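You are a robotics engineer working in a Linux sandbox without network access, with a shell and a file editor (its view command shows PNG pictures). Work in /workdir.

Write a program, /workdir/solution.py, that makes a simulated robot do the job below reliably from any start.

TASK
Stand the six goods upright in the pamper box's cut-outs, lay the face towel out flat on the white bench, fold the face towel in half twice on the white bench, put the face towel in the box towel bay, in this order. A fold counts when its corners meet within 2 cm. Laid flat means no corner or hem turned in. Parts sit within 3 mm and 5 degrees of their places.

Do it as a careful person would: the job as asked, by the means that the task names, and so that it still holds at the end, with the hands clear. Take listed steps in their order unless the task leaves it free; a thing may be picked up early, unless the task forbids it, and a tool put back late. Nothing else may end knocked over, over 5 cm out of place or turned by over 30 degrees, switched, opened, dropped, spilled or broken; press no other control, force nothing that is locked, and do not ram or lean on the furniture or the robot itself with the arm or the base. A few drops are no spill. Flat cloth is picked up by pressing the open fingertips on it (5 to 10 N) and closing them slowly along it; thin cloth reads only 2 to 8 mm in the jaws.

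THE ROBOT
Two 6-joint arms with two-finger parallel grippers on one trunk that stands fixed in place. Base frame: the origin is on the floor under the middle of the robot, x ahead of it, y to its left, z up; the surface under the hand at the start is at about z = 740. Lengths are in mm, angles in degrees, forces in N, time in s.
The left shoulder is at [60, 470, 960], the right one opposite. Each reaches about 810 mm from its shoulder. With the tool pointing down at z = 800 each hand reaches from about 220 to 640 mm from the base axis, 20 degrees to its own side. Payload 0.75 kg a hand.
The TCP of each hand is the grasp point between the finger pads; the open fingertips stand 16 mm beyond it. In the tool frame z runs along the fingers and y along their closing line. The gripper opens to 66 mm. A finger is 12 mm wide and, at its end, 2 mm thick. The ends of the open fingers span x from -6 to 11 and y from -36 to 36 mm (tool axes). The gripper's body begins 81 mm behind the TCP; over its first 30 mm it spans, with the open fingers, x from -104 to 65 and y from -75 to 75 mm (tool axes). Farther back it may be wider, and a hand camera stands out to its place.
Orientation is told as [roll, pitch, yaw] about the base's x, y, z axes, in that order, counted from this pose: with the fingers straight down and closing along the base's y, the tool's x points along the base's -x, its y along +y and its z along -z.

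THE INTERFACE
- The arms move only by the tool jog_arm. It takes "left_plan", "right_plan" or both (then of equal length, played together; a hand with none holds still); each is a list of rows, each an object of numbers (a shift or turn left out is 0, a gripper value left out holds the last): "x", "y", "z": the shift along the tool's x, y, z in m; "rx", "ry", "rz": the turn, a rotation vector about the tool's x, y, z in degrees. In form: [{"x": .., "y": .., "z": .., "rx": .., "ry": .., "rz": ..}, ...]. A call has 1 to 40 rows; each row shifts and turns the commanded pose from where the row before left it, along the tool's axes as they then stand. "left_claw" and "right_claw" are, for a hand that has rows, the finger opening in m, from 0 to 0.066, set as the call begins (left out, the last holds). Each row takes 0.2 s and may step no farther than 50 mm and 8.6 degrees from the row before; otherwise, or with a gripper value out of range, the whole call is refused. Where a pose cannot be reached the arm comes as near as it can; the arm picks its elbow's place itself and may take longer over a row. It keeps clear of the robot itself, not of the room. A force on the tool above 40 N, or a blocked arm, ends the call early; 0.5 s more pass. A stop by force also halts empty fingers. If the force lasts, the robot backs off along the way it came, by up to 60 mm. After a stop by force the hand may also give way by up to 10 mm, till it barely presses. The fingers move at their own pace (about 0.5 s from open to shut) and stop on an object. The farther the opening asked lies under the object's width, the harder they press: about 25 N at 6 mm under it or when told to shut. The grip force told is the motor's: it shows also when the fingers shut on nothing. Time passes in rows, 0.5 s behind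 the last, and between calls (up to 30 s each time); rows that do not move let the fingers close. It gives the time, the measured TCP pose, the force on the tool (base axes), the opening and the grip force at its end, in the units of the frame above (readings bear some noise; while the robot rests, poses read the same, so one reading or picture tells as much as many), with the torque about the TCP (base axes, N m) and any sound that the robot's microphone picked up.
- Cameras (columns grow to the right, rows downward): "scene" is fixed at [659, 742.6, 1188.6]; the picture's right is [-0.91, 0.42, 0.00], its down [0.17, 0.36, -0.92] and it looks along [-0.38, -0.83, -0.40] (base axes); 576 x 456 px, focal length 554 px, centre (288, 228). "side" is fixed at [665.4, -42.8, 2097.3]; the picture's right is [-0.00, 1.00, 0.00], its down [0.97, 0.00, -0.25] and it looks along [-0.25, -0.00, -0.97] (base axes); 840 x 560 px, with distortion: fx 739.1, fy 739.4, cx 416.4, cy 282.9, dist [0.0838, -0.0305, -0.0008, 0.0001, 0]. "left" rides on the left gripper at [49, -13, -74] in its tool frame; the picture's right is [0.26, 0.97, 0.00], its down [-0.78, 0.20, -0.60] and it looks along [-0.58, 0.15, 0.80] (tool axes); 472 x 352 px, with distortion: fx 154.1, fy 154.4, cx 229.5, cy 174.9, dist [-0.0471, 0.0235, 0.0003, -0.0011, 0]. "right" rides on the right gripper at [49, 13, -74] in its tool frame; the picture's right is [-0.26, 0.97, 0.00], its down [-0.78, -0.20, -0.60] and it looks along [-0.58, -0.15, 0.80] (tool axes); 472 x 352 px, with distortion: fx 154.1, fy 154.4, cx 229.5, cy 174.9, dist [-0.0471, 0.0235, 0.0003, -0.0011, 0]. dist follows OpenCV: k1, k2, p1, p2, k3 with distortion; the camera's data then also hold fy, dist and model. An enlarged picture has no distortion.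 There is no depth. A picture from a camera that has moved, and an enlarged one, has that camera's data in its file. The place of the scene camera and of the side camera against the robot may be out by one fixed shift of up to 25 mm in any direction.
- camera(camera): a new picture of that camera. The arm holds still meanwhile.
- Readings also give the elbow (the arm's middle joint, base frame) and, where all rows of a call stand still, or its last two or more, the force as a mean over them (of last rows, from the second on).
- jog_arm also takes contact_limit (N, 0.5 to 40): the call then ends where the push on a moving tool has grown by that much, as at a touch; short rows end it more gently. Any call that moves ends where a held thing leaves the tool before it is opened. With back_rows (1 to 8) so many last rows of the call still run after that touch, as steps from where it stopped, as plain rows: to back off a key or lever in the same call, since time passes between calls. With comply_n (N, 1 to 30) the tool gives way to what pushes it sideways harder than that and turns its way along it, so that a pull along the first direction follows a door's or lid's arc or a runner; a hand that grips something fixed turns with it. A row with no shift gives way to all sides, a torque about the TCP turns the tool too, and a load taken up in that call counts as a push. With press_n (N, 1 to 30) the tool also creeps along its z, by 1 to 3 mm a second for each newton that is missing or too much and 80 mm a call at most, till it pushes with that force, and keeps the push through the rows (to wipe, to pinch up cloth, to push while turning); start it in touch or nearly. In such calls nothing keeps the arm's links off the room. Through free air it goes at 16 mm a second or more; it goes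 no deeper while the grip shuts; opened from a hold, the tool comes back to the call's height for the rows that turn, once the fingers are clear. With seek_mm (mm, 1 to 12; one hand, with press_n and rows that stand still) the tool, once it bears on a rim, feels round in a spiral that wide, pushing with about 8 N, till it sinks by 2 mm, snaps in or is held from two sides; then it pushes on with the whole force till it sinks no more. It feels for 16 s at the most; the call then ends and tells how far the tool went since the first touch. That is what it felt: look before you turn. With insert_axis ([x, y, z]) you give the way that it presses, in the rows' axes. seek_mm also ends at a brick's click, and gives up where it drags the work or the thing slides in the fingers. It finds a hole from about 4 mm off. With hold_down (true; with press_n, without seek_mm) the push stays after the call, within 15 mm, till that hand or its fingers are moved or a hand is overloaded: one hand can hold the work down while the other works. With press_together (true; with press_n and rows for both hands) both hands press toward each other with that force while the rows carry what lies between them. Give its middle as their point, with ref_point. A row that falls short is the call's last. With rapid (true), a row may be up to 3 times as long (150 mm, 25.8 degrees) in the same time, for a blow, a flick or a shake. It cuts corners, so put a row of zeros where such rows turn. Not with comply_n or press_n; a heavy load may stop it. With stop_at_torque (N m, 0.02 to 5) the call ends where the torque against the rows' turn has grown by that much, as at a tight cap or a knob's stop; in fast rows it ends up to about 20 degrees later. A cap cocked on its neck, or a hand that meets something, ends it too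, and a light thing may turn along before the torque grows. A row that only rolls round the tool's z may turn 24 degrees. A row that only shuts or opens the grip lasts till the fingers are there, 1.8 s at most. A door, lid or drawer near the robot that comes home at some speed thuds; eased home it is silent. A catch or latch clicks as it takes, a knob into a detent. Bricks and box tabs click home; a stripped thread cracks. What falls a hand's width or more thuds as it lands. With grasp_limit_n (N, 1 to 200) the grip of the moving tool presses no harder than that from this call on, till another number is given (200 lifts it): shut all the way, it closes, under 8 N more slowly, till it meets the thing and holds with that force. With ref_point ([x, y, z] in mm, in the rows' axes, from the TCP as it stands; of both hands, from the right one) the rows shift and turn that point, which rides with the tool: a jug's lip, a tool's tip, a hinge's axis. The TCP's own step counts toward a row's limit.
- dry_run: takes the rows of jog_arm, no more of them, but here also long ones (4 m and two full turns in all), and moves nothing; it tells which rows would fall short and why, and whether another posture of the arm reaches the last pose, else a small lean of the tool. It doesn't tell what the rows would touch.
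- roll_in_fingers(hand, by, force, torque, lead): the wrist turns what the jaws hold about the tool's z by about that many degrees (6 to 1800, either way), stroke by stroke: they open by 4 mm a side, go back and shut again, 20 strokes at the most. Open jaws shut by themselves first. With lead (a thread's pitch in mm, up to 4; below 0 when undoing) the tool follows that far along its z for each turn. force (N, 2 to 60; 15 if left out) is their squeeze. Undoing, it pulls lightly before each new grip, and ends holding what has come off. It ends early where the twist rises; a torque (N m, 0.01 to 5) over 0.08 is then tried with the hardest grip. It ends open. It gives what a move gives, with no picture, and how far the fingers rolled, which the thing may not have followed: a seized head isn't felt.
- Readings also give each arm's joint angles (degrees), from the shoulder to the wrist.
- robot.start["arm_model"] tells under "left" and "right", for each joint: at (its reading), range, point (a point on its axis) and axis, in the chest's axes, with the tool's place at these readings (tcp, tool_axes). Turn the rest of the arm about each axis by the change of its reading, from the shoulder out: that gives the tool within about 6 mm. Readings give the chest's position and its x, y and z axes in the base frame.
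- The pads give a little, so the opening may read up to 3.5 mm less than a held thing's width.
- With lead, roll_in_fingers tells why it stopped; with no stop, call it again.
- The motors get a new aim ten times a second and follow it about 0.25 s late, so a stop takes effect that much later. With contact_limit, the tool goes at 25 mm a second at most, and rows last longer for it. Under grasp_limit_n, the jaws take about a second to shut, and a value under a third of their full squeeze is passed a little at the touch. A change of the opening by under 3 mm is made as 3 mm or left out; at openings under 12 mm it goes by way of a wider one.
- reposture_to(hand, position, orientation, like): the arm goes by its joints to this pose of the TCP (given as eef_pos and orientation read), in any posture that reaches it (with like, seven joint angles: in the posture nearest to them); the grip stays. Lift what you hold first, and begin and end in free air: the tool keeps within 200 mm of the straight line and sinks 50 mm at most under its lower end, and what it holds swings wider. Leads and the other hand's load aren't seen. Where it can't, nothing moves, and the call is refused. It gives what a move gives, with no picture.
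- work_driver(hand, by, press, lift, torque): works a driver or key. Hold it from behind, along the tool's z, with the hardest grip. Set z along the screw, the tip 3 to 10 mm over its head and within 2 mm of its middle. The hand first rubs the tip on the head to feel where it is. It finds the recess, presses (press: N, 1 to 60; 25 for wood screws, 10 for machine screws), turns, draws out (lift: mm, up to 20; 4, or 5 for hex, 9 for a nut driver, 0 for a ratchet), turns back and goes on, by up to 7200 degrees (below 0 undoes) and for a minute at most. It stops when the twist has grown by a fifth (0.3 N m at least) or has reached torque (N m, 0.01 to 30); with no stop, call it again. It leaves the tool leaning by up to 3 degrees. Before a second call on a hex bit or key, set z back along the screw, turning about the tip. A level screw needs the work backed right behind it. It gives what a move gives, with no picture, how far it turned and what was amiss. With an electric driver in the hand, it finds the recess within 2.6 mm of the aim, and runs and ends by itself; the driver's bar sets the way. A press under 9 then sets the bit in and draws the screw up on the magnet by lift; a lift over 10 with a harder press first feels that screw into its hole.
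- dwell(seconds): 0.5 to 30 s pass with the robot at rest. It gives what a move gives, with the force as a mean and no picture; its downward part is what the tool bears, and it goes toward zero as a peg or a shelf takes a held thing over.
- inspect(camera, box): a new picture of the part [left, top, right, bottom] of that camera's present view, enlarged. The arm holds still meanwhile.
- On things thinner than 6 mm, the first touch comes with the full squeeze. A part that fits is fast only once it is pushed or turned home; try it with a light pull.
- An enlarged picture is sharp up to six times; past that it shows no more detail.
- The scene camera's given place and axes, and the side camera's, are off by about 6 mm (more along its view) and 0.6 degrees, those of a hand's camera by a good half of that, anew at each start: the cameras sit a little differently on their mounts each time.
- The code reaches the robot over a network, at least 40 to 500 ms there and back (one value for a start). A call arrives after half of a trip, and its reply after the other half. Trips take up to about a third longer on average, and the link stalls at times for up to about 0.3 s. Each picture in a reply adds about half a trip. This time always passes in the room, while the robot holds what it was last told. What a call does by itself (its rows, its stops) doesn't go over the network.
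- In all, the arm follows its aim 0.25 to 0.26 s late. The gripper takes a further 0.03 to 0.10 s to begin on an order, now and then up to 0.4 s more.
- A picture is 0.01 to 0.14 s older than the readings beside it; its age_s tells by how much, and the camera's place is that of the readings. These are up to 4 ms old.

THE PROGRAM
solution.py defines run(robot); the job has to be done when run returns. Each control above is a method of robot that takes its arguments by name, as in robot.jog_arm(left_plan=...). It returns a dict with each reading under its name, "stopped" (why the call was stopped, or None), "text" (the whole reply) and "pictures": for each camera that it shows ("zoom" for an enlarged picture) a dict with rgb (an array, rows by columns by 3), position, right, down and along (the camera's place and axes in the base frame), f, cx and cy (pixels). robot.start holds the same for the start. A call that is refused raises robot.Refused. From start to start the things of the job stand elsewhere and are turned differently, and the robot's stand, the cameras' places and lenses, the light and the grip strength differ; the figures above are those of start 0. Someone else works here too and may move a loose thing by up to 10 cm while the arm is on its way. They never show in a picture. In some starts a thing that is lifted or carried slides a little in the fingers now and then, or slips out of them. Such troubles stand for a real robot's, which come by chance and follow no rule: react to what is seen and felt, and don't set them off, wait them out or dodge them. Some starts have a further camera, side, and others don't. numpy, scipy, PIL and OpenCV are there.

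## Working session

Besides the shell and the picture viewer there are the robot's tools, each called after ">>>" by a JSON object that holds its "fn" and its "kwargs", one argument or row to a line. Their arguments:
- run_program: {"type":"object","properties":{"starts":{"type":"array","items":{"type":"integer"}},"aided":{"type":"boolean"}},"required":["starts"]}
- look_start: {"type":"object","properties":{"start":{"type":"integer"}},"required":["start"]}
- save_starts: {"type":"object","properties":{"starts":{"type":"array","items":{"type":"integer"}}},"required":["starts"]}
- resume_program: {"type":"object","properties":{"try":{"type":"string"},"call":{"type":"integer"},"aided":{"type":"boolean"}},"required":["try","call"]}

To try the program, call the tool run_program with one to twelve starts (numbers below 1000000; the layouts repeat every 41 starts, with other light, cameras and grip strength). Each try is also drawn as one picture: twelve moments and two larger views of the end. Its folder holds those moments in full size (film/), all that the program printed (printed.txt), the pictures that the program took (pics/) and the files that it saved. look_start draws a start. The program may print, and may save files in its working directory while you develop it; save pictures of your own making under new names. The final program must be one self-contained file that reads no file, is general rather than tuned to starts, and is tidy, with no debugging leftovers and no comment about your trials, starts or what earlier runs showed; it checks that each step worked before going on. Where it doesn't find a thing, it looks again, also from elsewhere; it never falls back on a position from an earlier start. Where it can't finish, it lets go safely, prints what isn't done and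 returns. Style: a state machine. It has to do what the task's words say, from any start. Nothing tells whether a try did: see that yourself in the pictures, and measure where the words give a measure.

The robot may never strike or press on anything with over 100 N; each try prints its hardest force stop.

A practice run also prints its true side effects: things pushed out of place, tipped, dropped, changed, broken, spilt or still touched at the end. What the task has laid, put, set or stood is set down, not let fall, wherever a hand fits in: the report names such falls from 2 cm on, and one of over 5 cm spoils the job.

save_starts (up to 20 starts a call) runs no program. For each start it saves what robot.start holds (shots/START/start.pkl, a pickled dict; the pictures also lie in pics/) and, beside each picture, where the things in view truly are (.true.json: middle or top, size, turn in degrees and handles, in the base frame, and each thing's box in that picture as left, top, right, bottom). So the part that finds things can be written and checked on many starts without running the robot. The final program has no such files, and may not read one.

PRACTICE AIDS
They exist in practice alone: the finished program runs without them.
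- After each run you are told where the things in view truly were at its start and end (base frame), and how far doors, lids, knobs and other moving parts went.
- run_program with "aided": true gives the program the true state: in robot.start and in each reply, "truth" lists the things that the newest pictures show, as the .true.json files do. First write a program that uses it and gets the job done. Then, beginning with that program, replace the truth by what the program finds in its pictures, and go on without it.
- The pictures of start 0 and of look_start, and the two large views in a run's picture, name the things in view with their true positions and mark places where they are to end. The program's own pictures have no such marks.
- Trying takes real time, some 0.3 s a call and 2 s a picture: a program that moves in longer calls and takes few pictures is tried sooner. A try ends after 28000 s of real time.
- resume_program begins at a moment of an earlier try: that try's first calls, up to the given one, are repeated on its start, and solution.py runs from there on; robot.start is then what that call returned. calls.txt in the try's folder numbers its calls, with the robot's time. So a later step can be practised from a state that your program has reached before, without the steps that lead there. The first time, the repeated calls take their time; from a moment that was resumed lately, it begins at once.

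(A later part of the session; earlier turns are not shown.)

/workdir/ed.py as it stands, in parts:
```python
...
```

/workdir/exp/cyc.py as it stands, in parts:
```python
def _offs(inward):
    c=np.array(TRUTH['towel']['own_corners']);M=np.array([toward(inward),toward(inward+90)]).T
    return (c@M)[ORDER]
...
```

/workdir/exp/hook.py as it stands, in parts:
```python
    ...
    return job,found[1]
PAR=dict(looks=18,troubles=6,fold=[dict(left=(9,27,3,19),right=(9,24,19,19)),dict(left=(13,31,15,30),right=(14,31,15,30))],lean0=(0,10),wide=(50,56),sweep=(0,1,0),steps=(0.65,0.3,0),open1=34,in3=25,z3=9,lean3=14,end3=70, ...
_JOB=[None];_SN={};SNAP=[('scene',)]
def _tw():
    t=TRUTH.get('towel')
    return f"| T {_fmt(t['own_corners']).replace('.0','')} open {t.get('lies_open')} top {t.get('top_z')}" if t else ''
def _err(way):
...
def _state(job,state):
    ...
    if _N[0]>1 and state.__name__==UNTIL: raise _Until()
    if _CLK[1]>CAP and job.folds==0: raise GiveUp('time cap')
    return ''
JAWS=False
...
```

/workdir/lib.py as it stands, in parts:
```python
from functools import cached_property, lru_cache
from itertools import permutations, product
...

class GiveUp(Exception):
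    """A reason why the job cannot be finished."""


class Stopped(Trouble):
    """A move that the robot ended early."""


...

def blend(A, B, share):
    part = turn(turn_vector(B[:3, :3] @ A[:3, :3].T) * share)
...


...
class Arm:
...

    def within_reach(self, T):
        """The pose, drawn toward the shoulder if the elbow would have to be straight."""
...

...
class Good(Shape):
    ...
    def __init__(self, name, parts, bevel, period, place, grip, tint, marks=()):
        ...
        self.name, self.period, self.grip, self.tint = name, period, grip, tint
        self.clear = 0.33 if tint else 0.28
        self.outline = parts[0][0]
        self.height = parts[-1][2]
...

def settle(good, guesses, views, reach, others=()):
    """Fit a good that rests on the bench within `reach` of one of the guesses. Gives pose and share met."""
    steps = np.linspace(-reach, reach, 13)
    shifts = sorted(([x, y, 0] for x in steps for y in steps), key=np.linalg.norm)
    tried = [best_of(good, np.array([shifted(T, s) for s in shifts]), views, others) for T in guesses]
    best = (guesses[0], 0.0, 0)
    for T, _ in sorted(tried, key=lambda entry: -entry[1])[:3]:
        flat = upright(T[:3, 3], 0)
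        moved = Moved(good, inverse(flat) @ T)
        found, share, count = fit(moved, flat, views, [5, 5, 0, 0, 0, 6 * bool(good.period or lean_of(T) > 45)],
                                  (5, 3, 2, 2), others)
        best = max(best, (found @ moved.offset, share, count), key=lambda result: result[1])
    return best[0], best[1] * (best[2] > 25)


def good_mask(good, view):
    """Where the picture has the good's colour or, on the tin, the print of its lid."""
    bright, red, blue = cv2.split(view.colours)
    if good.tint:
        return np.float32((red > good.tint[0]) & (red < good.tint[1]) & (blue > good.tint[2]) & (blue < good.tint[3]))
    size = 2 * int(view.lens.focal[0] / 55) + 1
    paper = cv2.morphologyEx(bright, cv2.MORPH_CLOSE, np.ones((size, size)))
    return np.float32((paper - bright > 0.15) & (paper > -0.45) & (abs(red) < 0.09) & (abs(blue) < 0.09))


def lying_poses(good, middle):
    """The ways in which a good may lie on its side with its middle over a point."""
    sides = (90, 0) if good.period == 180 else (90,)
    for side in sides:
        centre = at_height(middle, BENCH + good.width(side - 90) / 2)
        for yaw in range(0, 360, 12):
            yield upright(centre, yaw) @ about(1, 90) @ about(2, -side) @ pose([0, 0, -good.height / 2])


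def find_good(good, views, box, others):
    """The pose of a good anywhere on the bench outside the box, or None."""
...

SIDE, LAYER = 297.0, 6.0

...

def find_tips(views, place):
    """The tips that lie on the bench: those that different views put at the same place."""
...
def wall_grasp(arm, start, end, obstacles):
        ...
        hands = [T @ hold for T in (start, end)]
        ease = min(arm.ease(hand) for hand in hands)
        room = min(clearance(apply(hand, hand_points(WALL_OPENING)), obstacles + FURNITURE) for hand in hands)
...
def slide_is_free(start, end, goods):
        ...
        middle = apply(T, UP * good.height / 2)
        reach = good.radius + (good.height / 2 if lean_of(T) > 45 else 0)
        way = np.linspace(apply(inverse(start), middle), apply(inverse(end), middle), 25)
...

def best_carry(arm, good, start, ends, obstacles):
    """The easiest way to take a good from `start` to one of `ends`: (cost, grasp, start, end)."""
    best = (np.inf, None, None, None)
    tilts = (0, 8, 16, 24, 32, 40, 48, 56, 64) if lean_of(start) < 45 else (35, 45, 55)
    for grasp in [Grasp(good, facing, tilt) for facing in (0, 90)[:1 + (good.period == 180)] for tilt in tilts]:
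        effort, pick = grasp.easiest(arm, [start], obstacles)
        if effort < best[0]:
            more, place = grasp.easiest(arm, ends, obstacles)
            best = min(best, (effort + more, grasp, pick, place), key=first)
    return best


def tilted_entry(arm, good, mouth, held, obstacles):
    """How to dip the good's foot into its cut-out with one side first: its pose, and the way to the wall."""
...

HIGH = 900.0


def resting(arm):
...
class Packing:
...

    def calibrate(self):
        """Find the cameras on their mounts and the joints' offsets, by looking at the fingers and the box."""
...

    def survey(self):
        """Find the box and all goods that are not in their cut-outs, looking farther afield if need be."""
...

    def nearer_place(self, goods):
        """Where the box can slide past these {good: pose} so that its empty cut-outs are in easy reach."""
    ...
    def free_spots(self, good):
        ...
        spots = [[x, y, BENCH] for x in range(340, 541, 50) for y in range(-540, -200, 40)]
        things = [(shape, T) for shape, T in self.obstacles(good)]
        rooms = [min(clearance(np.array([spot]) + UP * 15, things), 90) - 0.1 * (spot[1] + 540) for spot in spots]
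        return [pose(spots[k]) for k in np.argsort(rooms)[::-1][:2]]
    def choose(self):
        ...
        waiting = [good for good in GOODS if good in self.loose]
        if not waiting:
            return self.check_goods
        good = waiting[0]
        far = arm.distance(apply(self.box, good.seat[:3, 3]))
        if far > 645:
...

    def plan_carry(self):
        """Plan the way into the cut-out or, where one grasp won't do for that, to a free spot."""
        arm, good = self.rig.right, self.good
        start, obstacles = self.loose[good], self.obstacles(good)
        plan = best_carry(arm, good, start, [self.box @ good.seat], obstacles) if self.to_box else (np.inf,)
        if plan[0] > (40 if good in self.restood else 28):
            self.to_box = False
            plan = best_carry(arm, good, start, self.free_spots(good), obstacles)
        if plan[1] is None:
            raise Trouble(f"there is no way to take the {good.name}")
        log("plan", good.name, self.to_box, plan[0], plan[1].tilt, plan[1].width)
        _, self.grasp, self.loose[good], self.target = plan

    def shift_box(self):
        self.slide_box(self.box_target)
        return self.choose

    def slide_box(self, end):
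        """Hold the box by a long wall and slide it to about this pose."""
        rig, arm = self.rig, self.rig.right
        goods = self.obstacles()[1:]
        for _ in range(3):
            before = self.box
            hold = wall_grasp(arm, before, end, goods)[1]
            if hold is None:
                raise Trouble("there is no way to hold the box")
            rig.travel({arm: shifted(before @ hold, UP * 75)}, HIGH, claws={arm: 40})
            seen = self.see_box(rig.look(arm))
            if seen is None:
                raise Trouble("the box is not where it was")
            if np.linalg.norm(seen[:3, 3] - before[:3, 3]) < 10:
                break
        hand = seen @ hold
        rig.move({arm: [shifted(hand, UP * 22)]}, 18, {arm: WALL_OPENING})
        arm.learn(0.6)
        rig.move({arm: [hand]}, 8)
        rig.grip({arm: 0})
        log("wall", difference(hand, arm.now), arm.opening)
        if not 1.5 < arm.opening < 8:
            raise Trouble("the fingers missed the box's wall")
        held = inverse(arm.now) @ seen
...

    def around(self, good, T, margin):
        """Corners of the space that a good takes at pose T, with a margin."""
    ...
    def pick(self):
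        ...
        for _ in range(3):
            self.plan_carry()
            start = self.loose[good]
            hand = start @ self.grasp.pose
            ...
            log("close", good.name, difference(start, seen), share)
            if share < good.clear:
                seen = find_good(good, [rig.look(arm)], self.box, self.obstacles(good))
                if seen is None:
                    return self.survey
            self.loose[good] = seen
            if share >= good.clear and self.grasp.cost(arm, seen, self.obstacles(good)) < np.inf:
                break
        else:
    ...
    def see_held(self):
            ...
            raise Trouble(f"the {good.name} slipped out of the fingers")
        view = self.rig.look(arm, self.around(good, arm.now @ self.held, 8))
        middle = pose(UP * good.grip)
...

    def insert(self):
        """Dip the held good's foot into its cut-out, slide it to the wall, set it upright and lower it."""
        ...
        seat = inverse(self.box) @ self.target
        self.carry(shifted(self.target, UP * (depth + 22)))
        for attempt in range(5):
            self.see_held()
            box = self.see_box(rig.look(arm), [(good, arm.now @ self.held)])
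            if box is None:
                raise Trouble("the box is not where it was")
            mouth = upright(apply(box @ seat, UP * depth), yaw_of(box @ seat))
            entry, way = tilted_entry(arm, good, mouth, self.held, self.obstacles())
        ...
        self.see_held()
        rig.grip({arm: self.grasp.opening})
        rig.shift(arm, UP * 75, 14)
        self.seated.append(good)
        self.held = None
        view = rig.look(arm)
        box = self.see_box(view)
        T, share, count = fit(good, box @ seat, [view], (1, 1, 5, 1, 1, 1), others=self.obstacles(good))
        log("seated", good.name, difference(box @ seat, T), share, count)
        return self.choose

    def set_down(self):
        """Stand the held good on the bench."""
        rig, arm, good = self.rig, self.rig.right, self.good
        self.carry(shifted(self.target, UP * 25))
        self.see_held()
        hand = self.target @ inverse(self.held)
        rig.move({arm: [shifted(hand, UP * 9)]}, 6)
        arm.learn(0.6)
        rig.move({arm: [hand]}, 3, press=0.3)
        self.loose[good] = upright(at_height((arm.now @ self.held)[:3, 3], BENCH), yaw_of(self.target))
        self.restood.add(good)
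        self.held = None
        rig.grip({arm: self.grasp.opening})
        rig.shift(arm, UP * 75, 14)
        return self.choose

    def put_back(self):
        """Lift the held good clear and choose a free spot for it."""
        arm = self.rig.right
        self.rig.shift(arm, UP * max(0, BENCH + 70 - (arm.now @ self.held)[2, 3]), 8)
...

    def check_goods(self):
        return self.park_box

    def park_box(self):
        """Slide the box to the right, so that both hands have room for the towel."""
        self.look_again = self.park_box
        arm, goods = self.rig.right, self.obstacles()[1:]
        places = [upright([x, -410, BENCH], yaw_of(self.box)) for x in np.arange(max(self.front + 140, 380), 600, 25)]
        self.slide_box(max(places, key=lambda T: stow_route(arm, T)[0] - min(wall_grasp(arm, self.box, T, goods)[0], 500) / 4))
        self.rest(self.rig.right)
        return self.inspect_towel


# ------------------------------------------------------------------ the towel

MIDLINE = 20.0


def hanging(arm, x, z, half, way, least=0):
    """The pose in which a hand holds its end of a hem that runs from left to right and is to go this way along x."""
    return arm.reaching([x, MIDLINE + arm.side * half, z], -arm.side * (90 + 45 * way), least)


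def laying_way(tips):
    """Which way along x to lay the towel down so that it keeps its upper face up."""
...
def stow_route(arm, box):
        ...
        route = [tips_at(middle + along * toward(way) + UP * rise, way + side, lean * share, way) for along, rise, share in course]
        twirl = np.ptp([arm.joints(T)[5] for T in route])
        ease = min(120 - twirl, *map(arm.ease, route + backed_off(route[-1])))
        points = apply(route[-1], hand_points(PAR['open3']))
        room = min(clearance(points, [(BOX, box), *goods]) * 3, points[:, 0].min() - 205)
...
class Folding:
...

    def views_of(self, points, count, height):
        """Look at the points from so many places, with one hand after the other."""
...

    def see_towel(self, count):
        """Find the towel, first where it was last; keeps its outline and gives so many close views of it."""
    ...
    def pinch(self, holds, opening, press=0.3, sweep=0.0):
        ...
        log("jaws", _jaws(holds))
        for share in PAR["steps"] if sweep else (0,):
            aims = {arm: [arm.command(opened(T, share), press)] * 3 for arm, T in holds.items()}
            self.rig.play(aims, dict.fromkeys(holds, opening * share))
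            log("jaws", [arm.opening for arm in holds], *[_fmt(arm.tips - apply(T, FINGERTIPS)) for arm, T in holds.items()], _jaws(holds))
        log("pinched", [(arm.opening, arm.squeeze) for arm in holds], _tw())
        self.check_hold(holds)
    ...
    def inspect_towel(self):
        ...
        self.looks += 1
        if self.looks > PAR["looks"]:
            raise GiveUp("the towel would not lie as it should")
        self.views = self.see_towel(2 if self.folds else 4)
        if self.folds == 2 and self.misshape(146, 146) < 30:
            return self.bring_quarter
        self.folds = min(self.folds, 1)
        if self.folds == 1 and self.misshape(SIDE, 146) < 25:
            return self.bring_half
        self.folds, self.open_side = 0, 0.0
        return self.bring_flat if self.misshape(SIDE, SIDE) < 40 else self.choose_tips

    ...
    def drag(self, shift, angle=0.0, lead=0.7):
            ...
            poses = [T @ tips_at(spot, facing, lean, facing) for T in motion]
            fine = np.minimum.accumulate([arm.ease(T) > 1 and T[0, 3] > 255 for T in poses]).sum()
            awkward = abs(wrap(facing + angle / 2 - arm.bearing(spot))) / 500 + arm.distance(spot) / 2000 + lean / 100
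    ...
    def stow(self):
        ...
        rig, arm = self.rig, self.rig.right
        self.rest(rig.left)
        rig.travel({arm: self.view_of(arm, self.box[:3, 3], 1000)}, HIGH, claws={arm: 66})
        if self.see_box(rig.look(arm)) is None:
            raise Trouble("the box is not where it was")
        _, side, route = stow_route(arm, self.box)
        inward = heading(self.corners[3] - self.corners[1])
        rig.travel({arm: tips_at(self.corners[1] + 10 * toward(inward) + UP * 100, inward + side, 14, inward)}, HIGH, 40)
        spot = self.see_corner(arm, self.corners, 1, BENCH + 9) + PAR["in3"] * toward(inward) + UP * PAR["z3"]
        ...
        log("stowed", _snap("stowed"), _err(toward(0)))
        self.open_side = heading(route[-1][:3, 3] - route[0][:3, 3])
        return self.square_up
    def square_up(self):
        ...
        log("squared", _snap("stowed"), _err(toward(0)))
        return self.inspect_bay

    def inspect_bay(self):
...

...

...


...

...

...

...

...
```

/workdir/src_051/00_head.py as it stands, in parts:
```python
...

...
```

```bash
cd /workdir; cp -r src src_068; python3 - <<'E'
from ed import *
sub('src/00_head.py','from functools','from contextlib import suppress\nfrom functools')
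# ---- arm
sub('src/10_arm.py','''    def within_reach(self, T):''','''    def ease_along(self, poses):
        """The least ease of poses between which the wrist must not roll the long way round."""
        rolls = [self.joints(T)[5] for T in poses]
        return min(100 - abs(np.diff(rolls)).max(initial=0), *map(self.ease, poses))

    def within_reach(self, T):''')
sub('src/60_plan.py','ease = min(arm.ease(hand) for hand in hands)','ease = arm.ease_along(hands)')
between('src/60_plan.py','def best_carry','def tilted_entry','''def best_carry(arm, good, start, ends, obstacles):
    """The easiest way to take a good from `start` to one of `ends`: (cost, grasp, start, end)."""
    best = (np.inf, None, None, None)
    tilts = range(60, 121, 15) if lies(ends[0]) else (35, 45, 55) if lies(start) else range(0, 65, 8)
    for grasp in [Grasp(good, facing, tilt) for facing in (0, 90)[:1 + (good.period == 180)] for tilt in tilts]:
        effort, pick = grasp.easiest(arm, [start], obstacles)
        if effort < best[0]:
            more, place = grasp.easiest(arm, ends, obstacles)
            best = min(best, (effort + more, grasp, pick, place), key=first)
    return best


''')
sub('src/60_plan.py','(good.height / 2 if lean_of(T) > 45 else 0)','lies(T) * good.height / 2')
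sub('src/10_arm.py','''def blend(A, B, share):''','''def lies(T):
    return lean_of(T) > 45


def blend(A, B, share):''')
# ---- find
between('src/40_find.py','def settle(','def good_mask','''def settle(good, guesses, views, reach, others=()):
    """Fit a good that rests within `reach` of one of the guesses. Gives its pose and how well it shows."""
    steps = np.linspace(-reach, reach, 13)
    shifts = sorted(([x, y, 0] for x in steps for y in steps), key=np.linalg.norm)
    tried = [best_of(good, np.array([shifted(T, s) for s in shifts]), views, others) for T in guesses]
    best = (0.0, guesses[0])
    for T, _ in sorted(tried, key=lambda entry: -entry[1])[:3]:
        flat = upright(T[:3, 3], 0)
        moved, spread = Moved(good, inverse(flat) @ T), [5, 5, 0, 0, 0, 6 * bool(good.period or lies(T))]
        found, share, count = fit(moved, flat, views, spread, (5, 3, 2, 2), others)
        if not good.tint:
            share += np.mean([lid_print(good, found @ moved.offset, view) for view in views or ()] or 0)
        best = max(best, (share * (count > 25), found @ moved.offset), key=first)
    return best[::-1]


def lid_print(good, T, view):
    """A bonus for print that shows on the lid of a good at pose T and not round it."""
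    lid, round_it = [view.project(apply(T, level(np.vstack([ring(d) for d in span]), good.height)))
                     for span in (range(6, 40, 3), range(56, 70, 3))]
    mask = good_mask(good, view)
    return float(np.clip(sample(mask, lid).mean() - sample(mask, round_it).mean(), 0, 0.15))


def in_fingers(good, held, view):
    """A held good's pose in the tool's frame; it may have slid down from `held`."""
    middle = pose(UP * good.grip)
    shape, spread = Moved(good, inverse(middle)), (2, 2, 2, 2, 2, 2 * bool(good.period))
    starts = [shifted(view.hand @ held @ middle, -UP * drop) for drop in range(0, 17, 4)]
    fits = [fit(shape, start, [view], spread, (8, 5, 3, 2, 2)) for start in starts]
    T = fits[np.argmax([share - 0.015 * k for k, (_, share, _) in enumerate(fits)])][0]
    return inverse(view.hand) @ fit(shape, T, [view], spread, (3, 2, 2))[0] @ inverse(middle)


''')
sub('src/40_find.py','for view in views or ()] or 0)','for view in views] or 0)')
sub('src/40_find.py','centre = at_height(middle, BENCH + good.width(side - 90) / 2)','centre = middle + UP * good.width(side - 90) / 2')
s=open('src/40_find.py').read();s=s[:s.index('def find_good')]+'''def floor_at(box, place):
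    """The point under a place on the bench, the bay's floor or the insert."""
    x, y, _ = apply(inverse(box), at_height(place, BENCH))
    return at_height(place, BENCH + (abs(x) < 96 and abs(y) < 161) * (INSERT_TOP if y > 31 else BAY_FLOOR))


def find_good(good, views, box, others, in_box=False):
    """A good anywhere on the bench outside the box, or else in the box: (pose or None, how well it shows)."""
    chart = Chart((140, -760), (950, 760), 4)
    height = good.tint[4] if good.tint else good.height
    votes, seen = np.zeros((2, *chart.spots.shape[:2]), np.float32)
    for view in views:
        mask, shown = chart.paint(view, good_mask(good, view), BENCH + height, others[1:])
        votes += mask * shown
        seen += shown
    local = apply(inverse(box), level(chart.spots.reshape(-1, 2), 0)).reshape(*seen.shape, 3)
    votes *= ((abs(local[..., 0]) < 104) & (abs(local[..., 1]) < 169)) == in_box
    votes /= np.maximum(seen, 1)
    around = cv2.blur(votes, (21, 21)) * 441 - cv2.blur(votes, (13, 13)) * 169
    votes = cv2.GaussianBlur(votes, (0, 0), min(good.radius, 20) / 8) - (0 if good.tint else around / 60)
    best = (None, 0.45 if good.tint else 0.33)
    for _ in range(3):
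        peak = np.unravel_index(votes.argmax(), votes.shape)
        if votes[peak] < 0.06 or best[1] > 0.6:
            break
        middle = floor_at(box, chart.spots[peak])
        votes[np.linalg.norm(chart.spots - middle[:2], axis=-1) < 35] = 0
        showing = [view for view in views if view.unhidden(middle[None] + UP * height, margin=4)[0]]
        showing = sorted(showing, key=lambda view: np.linalg.norm(view.eye[:3, 3] - middle) / view.lens.focal[0])[:3]
        found = settle(good, [upright(middle, yaw) for yaw in range(0, good.period or 1, 10)], showing, 18, others)
        if good.tint and found[1] < 0.7:
            lying, share = settle(good, list(lying_poses(good, middle)), showing, 18, others)
            found = max(found, (lying, share - 0.08), key=lambda result: result[1])
        best = max(best, found, key=lambda result: result[1])
        if not good.tint and best[0] is not None:
            break
    return best
''';open('src/40_find.py','w').write(s)
sub('src/20_shapes.py','        self.clear = 0.33 if tint else 0.28\n','')
sub('src/45_cloth.py','SIDE, LAYER = 297.0, 6.0','SIDE = 297.0')
# ---- goods
G='src/70_goods.py'
sub(G,'HIGH = 900.0\n','HIGH = 900.0\nCLEAR = 0.32\n')
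sub(G,'''    def calibrate(self):''','''    def views_of(self, points, count, height, arms=None):
        """Look at the points from so many places, with one hand after the other."""
        plans, views = vantages(arms or self.rig.arms, points, count, height), []
        for arm in sorted(self.rig.arms, key=lambda arm: arm.side * arm.goal[1, 3]):
            for T in sorted((T for chosen, T in plans if chosen is arm), key=lambda T: arm.joints(T)[5]):
                self.rest(*[other for other in self.rig.arms if other is not arm])
                self.rig.travel({arm: T}, HIGH - 40, 40, {arm: 66})
                views.append(self.rig.look(arm, points))
        return views

    def calibrate(self):''')
between('src/80_towel.py','    def views_of','    def see_towel','')
between(G,'    def survey','    def nearer_place','''    def find_box(self):
        """Look for the box from above: where it was last, then all over the right hand's part of the bench."""
        arm = self.rig.right
        self.rest(self.rig.left)
        for spot in [self.box[:3, 3], *([x, y, BENCH] for x, y in product((400, 560), (-100, -400, 100)))]:
            self.rig.travel({arm: self.view_of(arm, spot, 1000)}, HIGH + 20)
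            if self.see_box(self.rig.look(arm)) is not None:
                return
        raise Trouble("the box is not to be seen")

    def seek(self, good, views, in_box=False):
        """Find a good in the views and keep its pose; a doubtful find is looked at again from close by."""
        T, merit = find_good(good, views, self.box, self.obstacles(good), in_box)
        log("found", good.name, T, merit)
        if T is not None and (merit < 0.55 or lies(T)):
            views = views + self.views_of(self.around(good, T, 45), 2, 940, [self.rig.right])
            T, merit = find_good(good, views, self.box, self.obstacles(good), in_box)
            log("again", good.name, T, merit)
        if T is not None:
            self.loose[good] = T
            self.front = min(self.front, T[0, 3] - good.radius)

    def survey(self):
        """Find the box and all goods that are not in their cut-outs, looking farther afield if need be."""
        arm, views = self.rig.right, []
        self.look_again, self.loose = self.survey, {}
        self.find_box()
        rounds = [[(430, -180, 30, 10), (480, -420, 0, 10), (250, -420, 0, 0), (250, -200, 20, 0)],
                  [(590, -170, 25, 30), (600, -400, 0, 25), (480, -600, -15, 10), (260, -600, -20, 0)],
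                  [(400, 0, 50, 15), (280, -40, 40, 0), (500, 30, 45, 35), (330, 140, 60, 30)], []]
        for stops in rounds:
            for x, y, facing, tilt in stops:
                self.rig.travel({arm: tool([x, y, 1010], facing, tilt)}, HIGH, claws={arm: 66})
                views.append(self.rig.look(arm))
            if not stops:
                views = self.views_of(footprint(self.box) + UP * 20, 3, 980, [arm])
            for good in GOODS[::-1]:
                if good not in self.seated and good not in self.loose:
                    self.seek(good, views, not stops)
            if len(self.loose) + len(self.seated) == len(GOODS):
                return self.choose
        raise Trouble("not all goods are to be seen")

''')
sub(G,'''        things = [(shape, T) for shape, T in self.obstacles(good)]
        rooms = [min(clearance(np.array([spot]) + UP * 15, things), 90)''','''        things = self.obstacles(good)
        rooms = [min(clearance(np.array([spot]) + UP * 15, things), 90)''')
sub(G,'''        if not waiting:
            return self.check_goods
''','''        if not waiting:
            self.check_seats(self.seated)
            return self.park_box
''')
between(G,'    def plan_carry','    def around(self','''    def plan_carry(self):
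        """Plan the way into the cut-out or, where one grasp won't do for that, to a free spot. Tells if there is one."""
        arm, good = self.rig.right, self.good
        start, obstacles, spots = self.loose[good], self.obstacles(good), self.free_spots(good)
        plan = best_carry(arm, good, start, [self.box @ good.seat], obstacles) if self.to_box else (np.inf,)
        if plan[0] > (40 if good in self.restood else 28):
            self.to_box = False
            plan = best_carry(arm, good, start, spots, obstacles)
        if plan[1] is None and lies(start):
            middle = floor_at(self.box, apply(start, UP * good.height / 2))
            turns = [about(2, arm.bearing(spot[:3, 3]) + 180 - heading(start[:3, 2])) for spot in spots]
            plan = best_carry(arm, good, start, [S @ R @ shifted(start, -middle) for S, R in zip(spots, turns)], obstacles)
        if plan[1] is not None:
            log("plan", good.name, self.to_box, plan[0], plan[1].tilt, plan[1].width)
            _, self.grasp, self.loose[good], self.target = plan
        return plan[1] is not None

    def make_room(self):
        """Move what hems a good in: the nearest other good or the box."""
        arm, good = self.rig.right, self.good
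        middle = apply(self.loose[good], UP * good.height / 2)
        gaps = [(clearance(middle[None], [thing]), thing[0]) for thing in self.obstacles(good)]
        gap, thing = min((entry for entry in gaps if entry[1] not in self.seated), key=first)
        if gap < 110 and thing is BOX:
            ends = [shifted(self.box, 70 * toward(angle)) for angle in range(0, 360, 30)]
            ends = [T for T in ends if footprint(T)[:, 0].min() > max(200, self.front - 70) and slide_is_free(self.box, T, self.loose)]
            ends = [T for T in ends if clearance(middle[None], [(BOX, T)]) > gap + 30 and T[1, 3] < self.home[1, 3] + 10]
            self.slide_box(sorted(ends, key=lambda T: arm.distance(T[:3, 3])))
            return self.pick
        if gap < 110:
            self.good, self.to_box = thing, False
            if self.plan_carry():
                return self.pick
        raise Trouble(f"there is no way to take the {good.name}")

    def shift_box(self):
        self.slide_box([self.box_target])
        return self.choose

    def slide_box(self, ends):
        """Hold the box by a long wall and slide it to the first of these poses to which the hand can bring it."""
        rig, arm = self.rig, self.rig.right
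        goods = self.obstacles()[1:]
        for _ in range(4):
            before = self.box
            holds = ((end, wall_grasp(arm, before, end, goods)[1]) for end in ends)
            end, hold = next((pair for pair in holds if pair[1] is not None), (None, None))
            if hold is None:
                raise Trouble("there is no way to hold the box")
            rig.travel({arm: shifted(before @ hold, UP * 75)}, HIGH, claws={arm: 40})
            seen = self.see_box(rig.look(arm))
            if seen is None:
                self.find_box()
            elif np.linalg.norm(seen[:3, 3] - before[:3, 3]) < 10:
                break
        else:
            raise Trouble("the box does not stay where it is")
        hand = seen @ hold
        rig.move({arm: [shifted(hand, UP * 22)]}, 18, {arm: WALL_OPENING})
        arm.learn(0.6)
        rig.move({arm: [hand]}, 8)
        rig.grip({arm: 0})
        log("wall", difference(hand, arm.now), arm.opening)
        if not 1.5 < arm.opening < 8:
            raise Trouble("the fingers missed the box's wall")
        held = inverse(arm.now) @ seen
        try:
            rig.move({arm: [shifted(end @ inverse(held), UP * 2)]}, 14)
        finally:
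            self.box = upright(at_height((arm.now @ held)[:3, 3], BENCH), yaw_of(arm.now @ held))
        log("slid", end, self.box)
        rig.grip({arm: WALL_OPENING})
        rig.shift(arm, UP * 80)
        if self.see_box(rig.look(arm)) is None:
            self.find_box()
        log("slid to", self.box)
        if np.linalg.norm(self.box[:3, 3] - end[:3, 3]) > 25:
            raise Trouble("the box did not come along")

''')
sub(G,'''            self.plan_carry()
            start =''','''            if not self.plan_carry():
                return self.make_room
            start =''')
sub(G,'''            if share < good.clear:
                seen = find_good(good, [rig.look(arm)], self.box, self.obstacles(good))
                if seen is None:
                    return self.survey
            self.loose[good] = seen
            if share >= good.clear and self.grasp.cost(arm, seen, self.obstacles(good)) < np.inf:
                break''','''            if share < CLEAR:
                raise Trouble(f"the {good.name} is not where it was")
            self.loose[good] = seen
            if self.grasp.cost(arm, seen, self.obstacles(good)) < np.inf:
                break''')
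sub(G,'        if share < good.clear:\n','        if share < CLEAR - 0.04:\n')
between(G,'        view = self.rig.look(arm, self.around(good, arm.now @ self.held, 8))','    def insert','''        view = self.rig.look(arm, self.around(good, arm.now @ self.held, 10))
        log("held", good.name, difference(self.held, in_fingers(good, self.held, view)))
        self.held = in_fingers(good, self.held, view)

''')
between(G,'        self.carry(shifted(self.target, UP * (depth + 22)))','            mouth = upright','''        for attempt in range(6):
            before = self.box
            if self.grasp.cost(arm, before @ seat, self.obstacles()[1:]) == np.inf:
                raise Trouble(f"the cut-out for the {good.name} is out of reach")
            self.carry(shifted(before @ seat, UP * (depth + 22)))
            self.see_held()
            box = self.see_box(rig.look(arm), [(good, arm.now @ self.held)])
            if box is None:
                self.find_box()
            if box is None or np.linalg.norm(apply(box, seat[:3, 3]) - apply(before, seat[:3, 3])) > 20:
                continue
''')
between(G,'        self.see_held()\n        rig.grip({arm: self.grasp.opening})','    def set_down','''        rig.grip({arm: self.grasp.opening})
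        rig.shift(arm, UP * 75, 14)
        self.seated.append(good)
        self.held = None
        self.check_seats([good])
        return self.choose

    def check_seats(self, goods):
        """See, from where the hand is or else from above, that these goods stand home in their cut-outs."""
        arm = self.rig.right

        def shows_home(good):
            T, share, count = fit(good, box @ good.seat, [view], (1, 1, 5, 1, 1, 1), others=self.obstacles(good))
            log("seated", good.name, difference(box @ good.seat, T), share, count)
            return share > 0.45 and count > 20 and difference(box @ good.seat, T)[2] < 6

        for aside in (0, 40, -40, 80, None):
            view = self.rig.look(arm)
            box = self.see_box(view)
            goods = [good for good in goods if box is None or not shows_home(good)]
            if not goods:
                return
            if aside is not None:
                self.rig.travel({arm: self.view_of(arm, apply(self.box, [0, 70, 0]), 950, aside)}, HIGH, claws={arm: 66})
        if box is not None:
            self.seated = [good for good in self.seated if good not in goods]
        raise Trouble(f"the {goods[0].name} is not to be seen in its cut-out")

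''')
sub(G,'"""Stand the held good on the bench."""','"""Set the held good down on the bench."""')
sub(G,'''        self.loose[good] = upright(at_height((arm.now @ self.held)[:3, 3], BENCH), yaw_of(self.target))
        self.restood.add(good)
''','''        self.loose[good] = pose(at_height((arm.now @ self.held)[:3, 3], self.target[2, 3]), self.target[:3, :3])
        self.restood.add(good)
''')
s=open(G).read();s=s[:s.index('    def check_goods')]+'''    def park_box(self):
        """Slide the box to the right, so that both hands have room for the towel."""
        self.look_again = self.park_box
        arm, goods = self.rig.right, self.obstacles()[1:]
        self.find_box()
        places = [upright([x, -410, BENCH], yaw_of(self.box)) for x in np.arange(max(self.front + 140, 380), 600, 25)]
        places.sort(key=lambda T: min(wall_grasp(arm, self.box, T, goods)[0], 500) / 4 - stow_route(arm, T)[0])
        self.slide_box(places)
        self.rest(arm)
        return self.inspect_towel

    def return_box(self):
        """Slide the box back to where it stood."""
        self.look_again = self.return_box
        self.find_box()
        if np.linalg.norm(self.box[:3, 3] - self.home[:3, 3]) > 38:
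            shifts = [size * toward(angle) for size in (0, 15, 30) for angle in (-135, -90, 180)]
            self.slide_box([shifted(self.home, shift) for shift in shifts[2:]])
            return self.return_box
        return self.finish
''';open(G,'w').write(s)
# ---- towel
T='src/80_towel.py'
sub(T,'''        twirl = np.ptp([arm.joints(T)[5] for T in route])
        ease = min(120 - twirl, *map(arm.ease, route + backed_off(route[-1])))
''','''        ease = arm.ease_along(route + backed_off(route[-1]))
''')
sub(T,'[arm.ease(T) > 1 and T[0, 3] > 255 for T in poses]','[arm.ease_along([A, B]) > 1 and B[0, 3] > 255 for A, B in zip(poses[:1] + poses, poses)]')
sub(T,'''        for share in PAR["steps"] if sweep else (0,):
            aims = {arm: [arm.command(opened(T, share), press)] * 3 for arm, T in holds.items()}
            self.rig.play(aims, dict.fromkeys(holds, opening * share))
''','''        for share in PAR["steps"] if sweep else (0,):
            aims = {arm: [arm.command(opened(T, share), press)] * 3 for arm, T in holds.items()}
            with suppress(Stopped):
                self.rig.play(aims, dict.fromkeys(holds, opening * share))
''')
sub(T,'''        self.rest(rig.left)
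        rig.travel({arm: self.view_of(arm, self.box[:3, 3], 1000)}, HIGH, claws={arm: 66})
        if self.see_box(rig.look(arm)) is None:
            raise Trouble("the box is not where it was")
''','''        self.find_box()
''')
sub(T,'inward + side, 14, inward)}, HIGH, 40)','inward + side, 14, inward)}, HIGH, 40, {arm: 66})')
s=open(T).read();s=s[:s.index('        self.open_side = heading(route[-1]')]+'''        return self.inspect_bay

    def inspect_bay(self):
        self.look_again = self.inspect_bay
        self.views_of(apply(self.box, level(oblong(190, 190), 0) + BAY_MIDDLE), 3, 960, [self.rig.right])
        self.stowed = True
        return self.return_box
''';open(T,'w').write(s)
sub(T,'''        if self.looks > PAR["looks"]:
            raise GiveUp("the towel would not lie as it should")
''','''        if self.looks > PAR["looks"]:
            return self.give_up("the towel would not lie as it should")
''')
between('src/10_arm.py','class GiveUp','class Stopped','')
open('src/90_job.py','w').write('''# ------------------------------------------------------------------ the job


class Job(Packing, Folding):
    """The state machine: each state does one step, checks it and gives the next state."""

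    def __init__(self, robot):
        self.rig = Rig(robot)
        self.look_again, self.failure = self.calibrate, None
        self.box = self.home = self.held = self.way_down = None
        self.loose, self.seated, self.restood, self.pinched = {}, [], set(), []
        self.towel_place, self.open_side = np.array([400.0, 280.0, BENCH]), 0.0
        self.troubles = self.steps = self.looks = self.ironed = self.folds = 0
        self.stowed = False

    def work(self, state):
        while state:
            log("==", state.__name__, _state(self, state))
            self.steps += 1
            try:
                state = state() if self.steps != 300 else self.give_up("the steps go round in circles")
            except (Trouble, self.rig.robot.Refused) as trouble:
                log("TROUBLE", trouble)
                self.troubles += 1
                state = self.recover if self.troubles < PAR["troubles"] else self.give_up(str(trouble))
        self.report()

    def give_up(self, reason):
        """Leave the job: let go, bring the box back and lift the hands away, as far as that works."""
        if self.failure:
            return None
        self.failure, self.troubles = reason, PAR["troubles"] - 4
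        self.look_again = self.finish if self.home is None or self.loose else self.return_box
        return self.recover

    def recover(self):
        """Set down what the hands still hold, lift them clear and look again."""
        rig = self.rig
        way, self.way_down = self.way_down, None
        if way:
            rig.move(way, 15)
        if self.held is not None and rig.right.opening > self.grasp.width - 8:
            return self.put_back
        self.held = None
        rig.grip({arm: min(66, arm.opening + 30) for arm in rig.arms})
        rig.move({arm: [shifted(arm.goal, UP * max(0, 900 - arm.goal[2, 3]))] for arm in rig.arms}, 14)
        rig.resync(*rig.arms)
        return self.look_again

    def finish(self):
        """See that the goods still stand in their cut-outs, and lift the hands away."""
        if not self.failure:
            self.look_again = self.survey
            self.check_seats(self.seated)
        self.rest()
        return None

    def report(self):
        undone = [f"the {good.name} is not in its cut-out" for good in GOODS if good not in self.seated]
        undone += ["the towel is not folded twice"] * (self.folds < 2) + ["the towel is not in the bay"] * (not self.stowed)
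        if self.failure:
            print(f"Stopped because {self.failure}.", "Not done: " + "; ".join(undone or ["tidying up"]) + ".")


def run(robot):
    job = Job(robot)
    log("start", _begin(job))
    job.work(job.calibrate)
''')
sub(G,'''            self.check_seats(self.seated)
            return self.park_box
''','''            self.check_seats(self.seated)
            return self.return_box if self.stowed else self.park_box
''')
sub(G,'''        rig.shift(arm, UP * 75, 14)
        return self.choose

    def put_back''','''        rig.shift(arm, UP * 75, 14)
        return self.finish if self.failure else self.choose

    def put_back''')
H='exp/hook.py'
between(H,'PAR=dict(','_JOB=[None]','''PAR=dict(looks=22,troubles=8,fold=[dict(left=(9,26,9,19),right=(9,27,22,19)),dict(left=(22,25,15,30),right=(24,23,15,30))],lean0=(0,13),wide=(50,56),sweep=(0,1,1),steps=(0.65,0.3,0,0),open1=34,in3=58,z3=2,lean3=20,end3=55,rise3=11,open3=28)
''')
sub(H,"    if _CLK[1]>CAP and job.folds==0: raise GiveUp('time cap')\n","    if _CLK[1]>CAP and job.folds==0 and not job.failure: job.looks=99\n")
sub(H,'CAP=850','CAP=950')
E
./build.sh && cat > t9.py <<'E'
from off import *
from lib import *
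import glob,sys,vw,re
# offline: survey + close looks with new tin bonus; seats in box views
for d in sorted(glob.glob('runs/051*')):
    run=d[5:];V=vw.views(run);S=states(run);out=[]
    s=[s for s in S if s[1]=='survey'][0];job=job_of(s);vs=[view(v,job) for v in V if v['call']>s[0]][:4]
    for g in GOODS[::-1]:
        T,m=find_good(g,vs,job.box,job.obstacles(g))
        if T is not None: job.loose[g]=T
        out.append(f"{g.name.split()[-1]} {'None' if T is None else 'L'*lies(T)} {m:.2f}")
    for s in S:
        if s[1]=='pick':
            job=job_of(s)
            if job.good.tint: continue
            for v in [view(v,job) for v in V if v['call']>s[0]][:2]:
                out.append('%.2f'%settle(job.good,[job.loose[job.good]],[v],10,job.obstacles(job.good))[1])
    for s in S:
        if s[1]=='stow':
            job=job_of(s);v=[view(v,job) for v in V if v['call']>s[0]][0];box=job.see_box(v)
            r=[fit(g,box@g.seat,[v],(1,1,5,1,1,1),others=job.obstacles(g)) for g in GOODS]
            out.append(' '.join(f'{f[1]:.2f}/{f[2]}/{difference(box@g.seat,f[0])[2]:.0f}' for g,f in zip(GOODS,r)))
    print(run[4:],' '.join(out)[:260])
E
python3 t9.py
```

```text
start13 tube  0.75 bottle  0.89 balm  0.57 soap  0.87 candle  0.68 tin  0.74 0.92 0.91 0.91/59/-1 0.95/55/1 1.00/82/-3 0.84/105/-3 1.00/60/-4 0.81/127/-1
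start14 tube  0.79 bottle  0.82 balm  0.78 soap  0.89 candle  0.85 tin  0.65 0.98 0.87 0.53 0.51 0.54/87/1 0.87/108/-1 0.98/109/-0 0.76/94/0 0.79/137/-2 0.74/114/-1
start16 tube  0.65 bottle  0.67 balm  0.63 soap  0.95 candle  0.56 tin  0.52 0.00 0.00 0.61 0.58 0.53/48/0 0.80/98/0 0.92/102/0 0.69/82/3 0.70/138/-1 0.69/108/-1
start17 tube  0.71 bottle  0.72 balm  0.76 soap  0.91 candle  0.84 tin  0.63 0.70 0.55 0.53/96/0 0.96/116/-1 0.94/101/-1 0.76/93/-1 0.85/146/-2 0.73/112/-1
start18 tube  0.77 bottle  0.67 balm  0.76 soap  0.68 candle  0.77 tin  0.46 0.88 0.76
start20 tube  0.79 bottle  0.85 balm  0.73 soap  0.74 candle  0.68 tin  0.57 0.72 0.70 0.51/92/-0 0.91/114/-0 0.97/107/-1 0.81/105/-1 0.87/150/-2 0.71/109/-2
start21 tube  0.72 bottle  0.78 balm  0.81 soap  0.92 candle  0.67 tin  0.59 0.89 0.83
start23 tube  0.77 bottle  0.81 balm  0.78 soap  0.89 candle  0.76 tin  0.66 0.96 0.53 0.50/1/-0 0.91/99/-6 0.94/98/-7 0.85/105/-8 0.86/161/-7 0.71/106/-5
start24 tube  0.63 bottle  0.58 balm L 0.71 soap  0.76 candle  0.71 tin  0.50 0.54 0.45
start25 tube  0.77 bottle  0.69 balm  0.69 soap  0.91 candle  0.79 tin  0.54 1.00 0.92 0.79/55/-1 0.00/0/0 0.89/97/-2 0.83/107/-0 1.00/6/-0 0.80/126/-1
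start27 tube  0.71 bottle  0.68 balm  0.78 soap  0.73 candle  0.91 tin  0.64 0.93 0.92 0.63/114/-0 0.87/110/-0 1.00/110/-1 0.91/117/0 0.85/147/-1 0.80/121/-2
start28 tube  0.60 bottle  0.68 balm  0.54 soap  0.72 candle  0.69 tin None 0.33 0.52 0.41 0.33 0.31 0.00 0.00 0.00 0.00 0.00 0.00 0.50 0.33 0.00 0.00 0.00 0.00 0.00 0.00 0.00 0.00 0.00 0.00 0.00 0.00 0.00 0.00 0.00 0.00 0.00 0.00 0.00 0.00 0.00 0.00
```

```bash
cd /workdir; sed -i 's/share > 0.45 and count > 20/share > 0.4 and count > 20/' src/70_goods.py; python3 - <<'E'
from vw import *
ims=[]
for r,tag in (('051_start17','fold2'),('051_start25','fold2'),('051_start23','fold2')):
    c=call_of(r,tag)[0];V=[v for v in views(r) if v['call']>c][1:3]
    for v in V:
        i=img(v).copy();i=cv2.resize(i,(530,395));cv2.putText(i,r+' '+str(v['call']),(5,20),0,.6,(0,0,255),2);ims.append(i)
mont(ims[::2]+ims[1::2],3)
E
```

```text
(no output)
```

View /workdir/dbg/a.png

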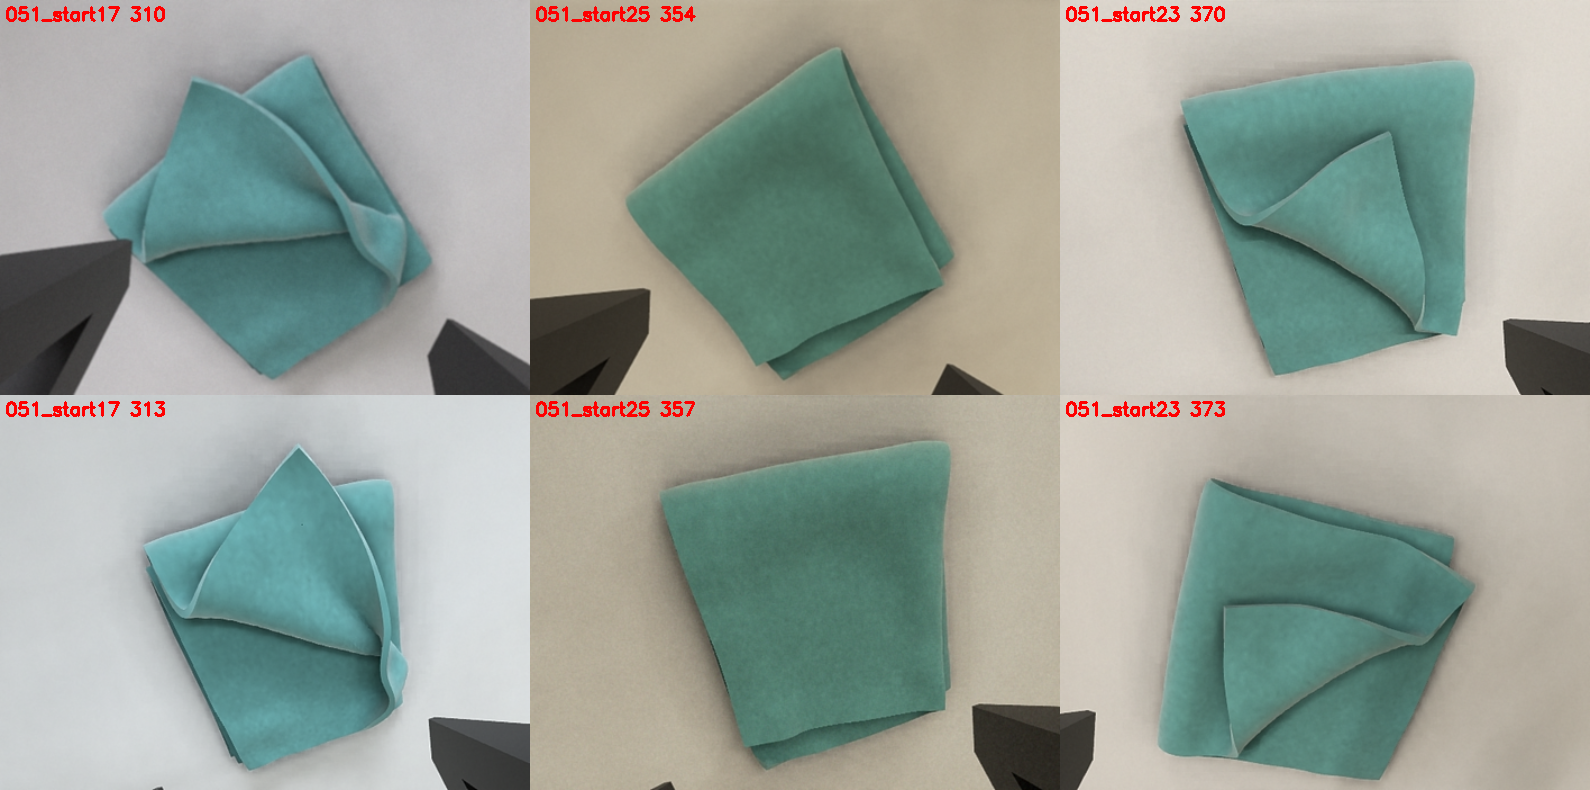

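```bash
cd /workdir; python3 - <<'E'
from ed import *
sub('src/45_cloth.py','def find_tips(','''def creases(views, corners, z, margin):
    """The length of the edges that show on the towel's top at height z, farther than the margin from its sides."""
    chart = Chart(corners[:, :2].min(0), corners[:, :2].max(0), 1.0)
    inward = -side_normals(corners[:, :2])[:, :2]
    inside = (chart.spots @ inward.T - (corners[:, :2] * inward).sum(1)).min(-1) > margin
    lengths = []
    for view in views:
        bright, shown = chart.paint(view, view.colours[..., 0], z)
        slope = np.hypot(*np.gradient(cv2.GaussianBlur(bright, (0, 0), 1.0)))
        step = slope - cv2.GaussianBlur(slope, (0, 0), 5)
        lengths.append(((step > 0.018) & inside & (cv2.erode(np.uint8(shown), np.ones((13, 13))) > 0)).sum() / 3)
    return lengths


def find_tips(''')
E
./build.sh; cat > t10.py <<'E'
from off import *
from lib import *
import glob,sys,vw,re
R={0:[],1:[],2:[]}
for d in sorted(glob.glob('runs/05[01]*')):
    run=d[5:];V=vw.views(run);S=states(run)
    for a,s in zip(S,S[1:]):
        if s[1] not in('bring_flat','bring_half','bring_quarter'): continue
        job=job_of(s);vs=[view(v,job) for v in V if a[0]<v['call']<=s[0]][1:]
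        t=vs[-1].towel;c=np.array(t['own_corners'])[:,:2];D=np.sort(np.linalg.norm(c[:,None]-c,axis=2),1)
        q=[t['lies_open'],D[:,1].max(),D.max()][job.folds]
        L=creases(vs,job.corners,BENCH+[6,12,24][job.folds],[12,20,28][job.folds])
        R[job.folds].append((round(max(L)),round(np.median(L)),round(float(q),2 if job.folds==0 else 0),run[2:].replace('_start','s')))
for k,v in R.items(): print(k,len(v),' '.join(f'{a}/{b}:{q}'+(f'({r})' if a>25 else '') for a,b,q,r in sorted(v)))
E
python3 t10.py
```

```text
0 46 0/0:0.97 0/0:0.97 0/0:0.98 0/0:0.98 0/0:0.98 0/0:0.98 0/0:0.98 0/0:0.99 0/0:0.99 0/0:0.99 0/0:0.99 0/0:0.99 0/0:0.99 0/0:0.99 0/0:0.99 0/0:0.99 0/0:0.99 0/0:0.99 0/0:0.99 0/0:0.99 0/0:0.99 0/0:1.0 0/0:1.0 0/0:1.0 0/0:1.0 0/0:1.0 0/0:1.0 0/0:1.0 0/0:1.0 0/0:1.0 0/0:1.0 0/0:1.0 0/0:1.0 0/0:1.0 0/0:1.0 1/0:0.98 1/0:0.99 2/0:0.99 3/1:0.97 3/3:0.98 5/2:0.96 22/14:0.99 23/19:0.97 30/14:0.94(0s6) 32/22:0.98(0s6) 57/6:0.96(0s6)
1 46 0/0:4.0 0/0:5.0 0/0:6.0 0/0:6.0 0/0:6.0 0/0:7.0 0/0:7.0 0/0:7.0 0/0:8.0 0/0:9.0 0/0:10.0 0/0:10.0 0/0:10.0 0/0:11.0 0/0:11.0 0/0:11.0 0/0:11.0 0/0:11.0 0/0:11.0 0/0:11.0 0/0:11.0 0/0:11.0 0/0:11.0 0/0:12.0 0/0:12.0 0/0:12.0 0/0:12.0 0/0:12.0 0/0:12.0 0/0:12.0 0/0:12.0 0/0:12.0 0/0:12.0 0/0:13.0 0/0:13.0 0/0:13.0 0/0:13.0 0/0:13.0 0/0:13.0 0/0:14.0 0/0:17.0 0/0:18.0 0/0:18.0 1/0:9.0 1/1:12.0 2/1:9.0
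2 35 0/0:13.0 0/0:13.0 0/0:15.0 0/0:15.0 0/0:16.0 0/0:16.0 0/0:16.0 0/0:17.0 0/0:17.0 0/0:17.0 0/0:18.0 0/0:19.0 0/0:20.0 0/0:20.0 0/0:22.0 0/0:22.0 0/0:23.0 0/0:23.0 0/0:24.0 0/0:25.0 0/0:25.0 0/0:28.0 0/0:28.0 0/0:30.0 0/0:31.0 1/0:17.0 3/3:23.0 10/5:21.0 41/40:25.0(1s25) 154/141:195.0(1s17) 202/183:197.0(1s17) 238/225:111.0(1s27) 285/234:115.0(1s27) 317/307:160.0(1s23) 325/316:160.0(1s23)
```

```bash
cd /workdir; cat > t11.py <<'E'
from off import *
from lib import *
import glob,sys,vw,re
ims=[]
for d in sorted(glob.glob('runs/05[01]*')):
    run=d[5:];V=vw.views(run);S=states(run)
    for a,s in zip(S,S[1:]):
        if a[1]!='inspect_bay': continue
        job=job_of(s);vs=[view(v,job) for v in V if a[0]<v['call']<=s[0]]
        ch=Chart((-130,-195),(130,65),1.0);P=apply(job.box,level(ch.spots.reshape(-1,2),26))
        v=vs[0];px=v.project(P).reshape(*ch.spots.shape);im=sample(v.rgb,px)[:,:,::-1];C=sample(v.colours,px)
        tow=np.median(C[110:150,110:150].reshape(-1,3),0);wall=np.median(C[30:34,60:200].reshape(-1,3),0);rim=C[38:222,38:222].reshape(-1,3);dark=np.median(rim[rim[:,0]<np.percentile(rim[:,0],20)],0)
        print(run[2:],tow.round(2),wall.round(2),dark.round(2),np.median(sample(v.smooth,px)[110:150,110:150].reshape(-1,3),0).round())
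        ims.append(np.ascontiguousarray(im))
mont(ims,6)
E
python3 t11.py
```

```text
0_start1 [-0.33 -0.41 -0.01] [-0.91 -0.14 -0.09] [-1.91 -0.11 -0.13] [121. 173. 157.]
0_start10 [-0.26 -0.42  0.  ] [-1.15 -0.24 -0.12] [-1.71 -0.19 -0.08] [ 87. 129. 115.]
0_start11 [-0.26 -0.45  0.01] [-1.49 -0.2  -0.1 ] [-1.73 -0.14 -0.1 ] [ 75. 113. 104.]
0_start2 [-0.36 -0.45  0.01] [-0.86 -0.18 -0.08] [-1.67 -0.15 -0.07] [ 73. 107.  98.]
0_start4 [-0.3  -0.45  0.02] [-1.61 -0.19 -0.13] [-1.97 -0.15 -0.08] [ 73. 108.  95.]
0_start5 [-0.21 -0.44  0.02] [-1.55 -0.19 -0.12] [-1.87 -0.14 -0.07] [ 83. 124. 113.]
0_start7 [-0.56 -0.43 -0.02] [-1.7  -0.21 -0.12] [-1.82 -0.14 -0.12] [ 69. 101.  86.]
0_start8 [-0.49 -0.44 -0.01] [-1.57 -0.14 -0.17] [-1.83 -0.13 -0.07] [ 75. 110.  93.]
0_start9 [-0.12 -0.44  0.02] [-1.39 -0.19 -0.11] [-1.55 -0.13 -0.07] [ 99. 147. 133.]
1_start13 [-0.38 -0.44 -0.  ] [-1.   -0.18 -0.08] [-1.85 -0.12 -0.09] [ 71. 109.  99.]
1_start14 [-0.38 -0.44 -0.  ] [-1.6  -0.18 -0.11] [-2.02 -0.14 -0.1 ] [ 80. 120. 105.]
1_start16 [-0.13 -0.45  0.02] [-1.17 -0.16 -0.13] [-1.68 -0.14 -0.1 ] [ 83. 127. 119.]
1_start17 [-0.29 -0.44 -0.  ] [-1.42 -0.22 -0.1 ] [-1.75 -0.16 -0.08] [ 73. 120. 117.]
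1_start20 [-0.17 -0.44 -0.  ] [-1.54 -0.18 -0.15] [-1.69 -0.12 -0.09] [ 71. 114. 105.]
1_start23 [ 0.15 -0.43  0.03] [-0.69 -0.21 -0.01] [-1.02 -0.13 -0.03] [ 95. 142. 133.]
1_start25 [-0.19 -0.42  0.01] [-0.86 -0.17 -0.08] [-1.72 -0.13 -0.12] [ 74. 111.  98.]
1_start27 [-0.25 -0.42  0.01] [-0.55 -0.44 -0.  ] [-1.97 -0.13 -0.12] [ 98. 141. 128.]
```

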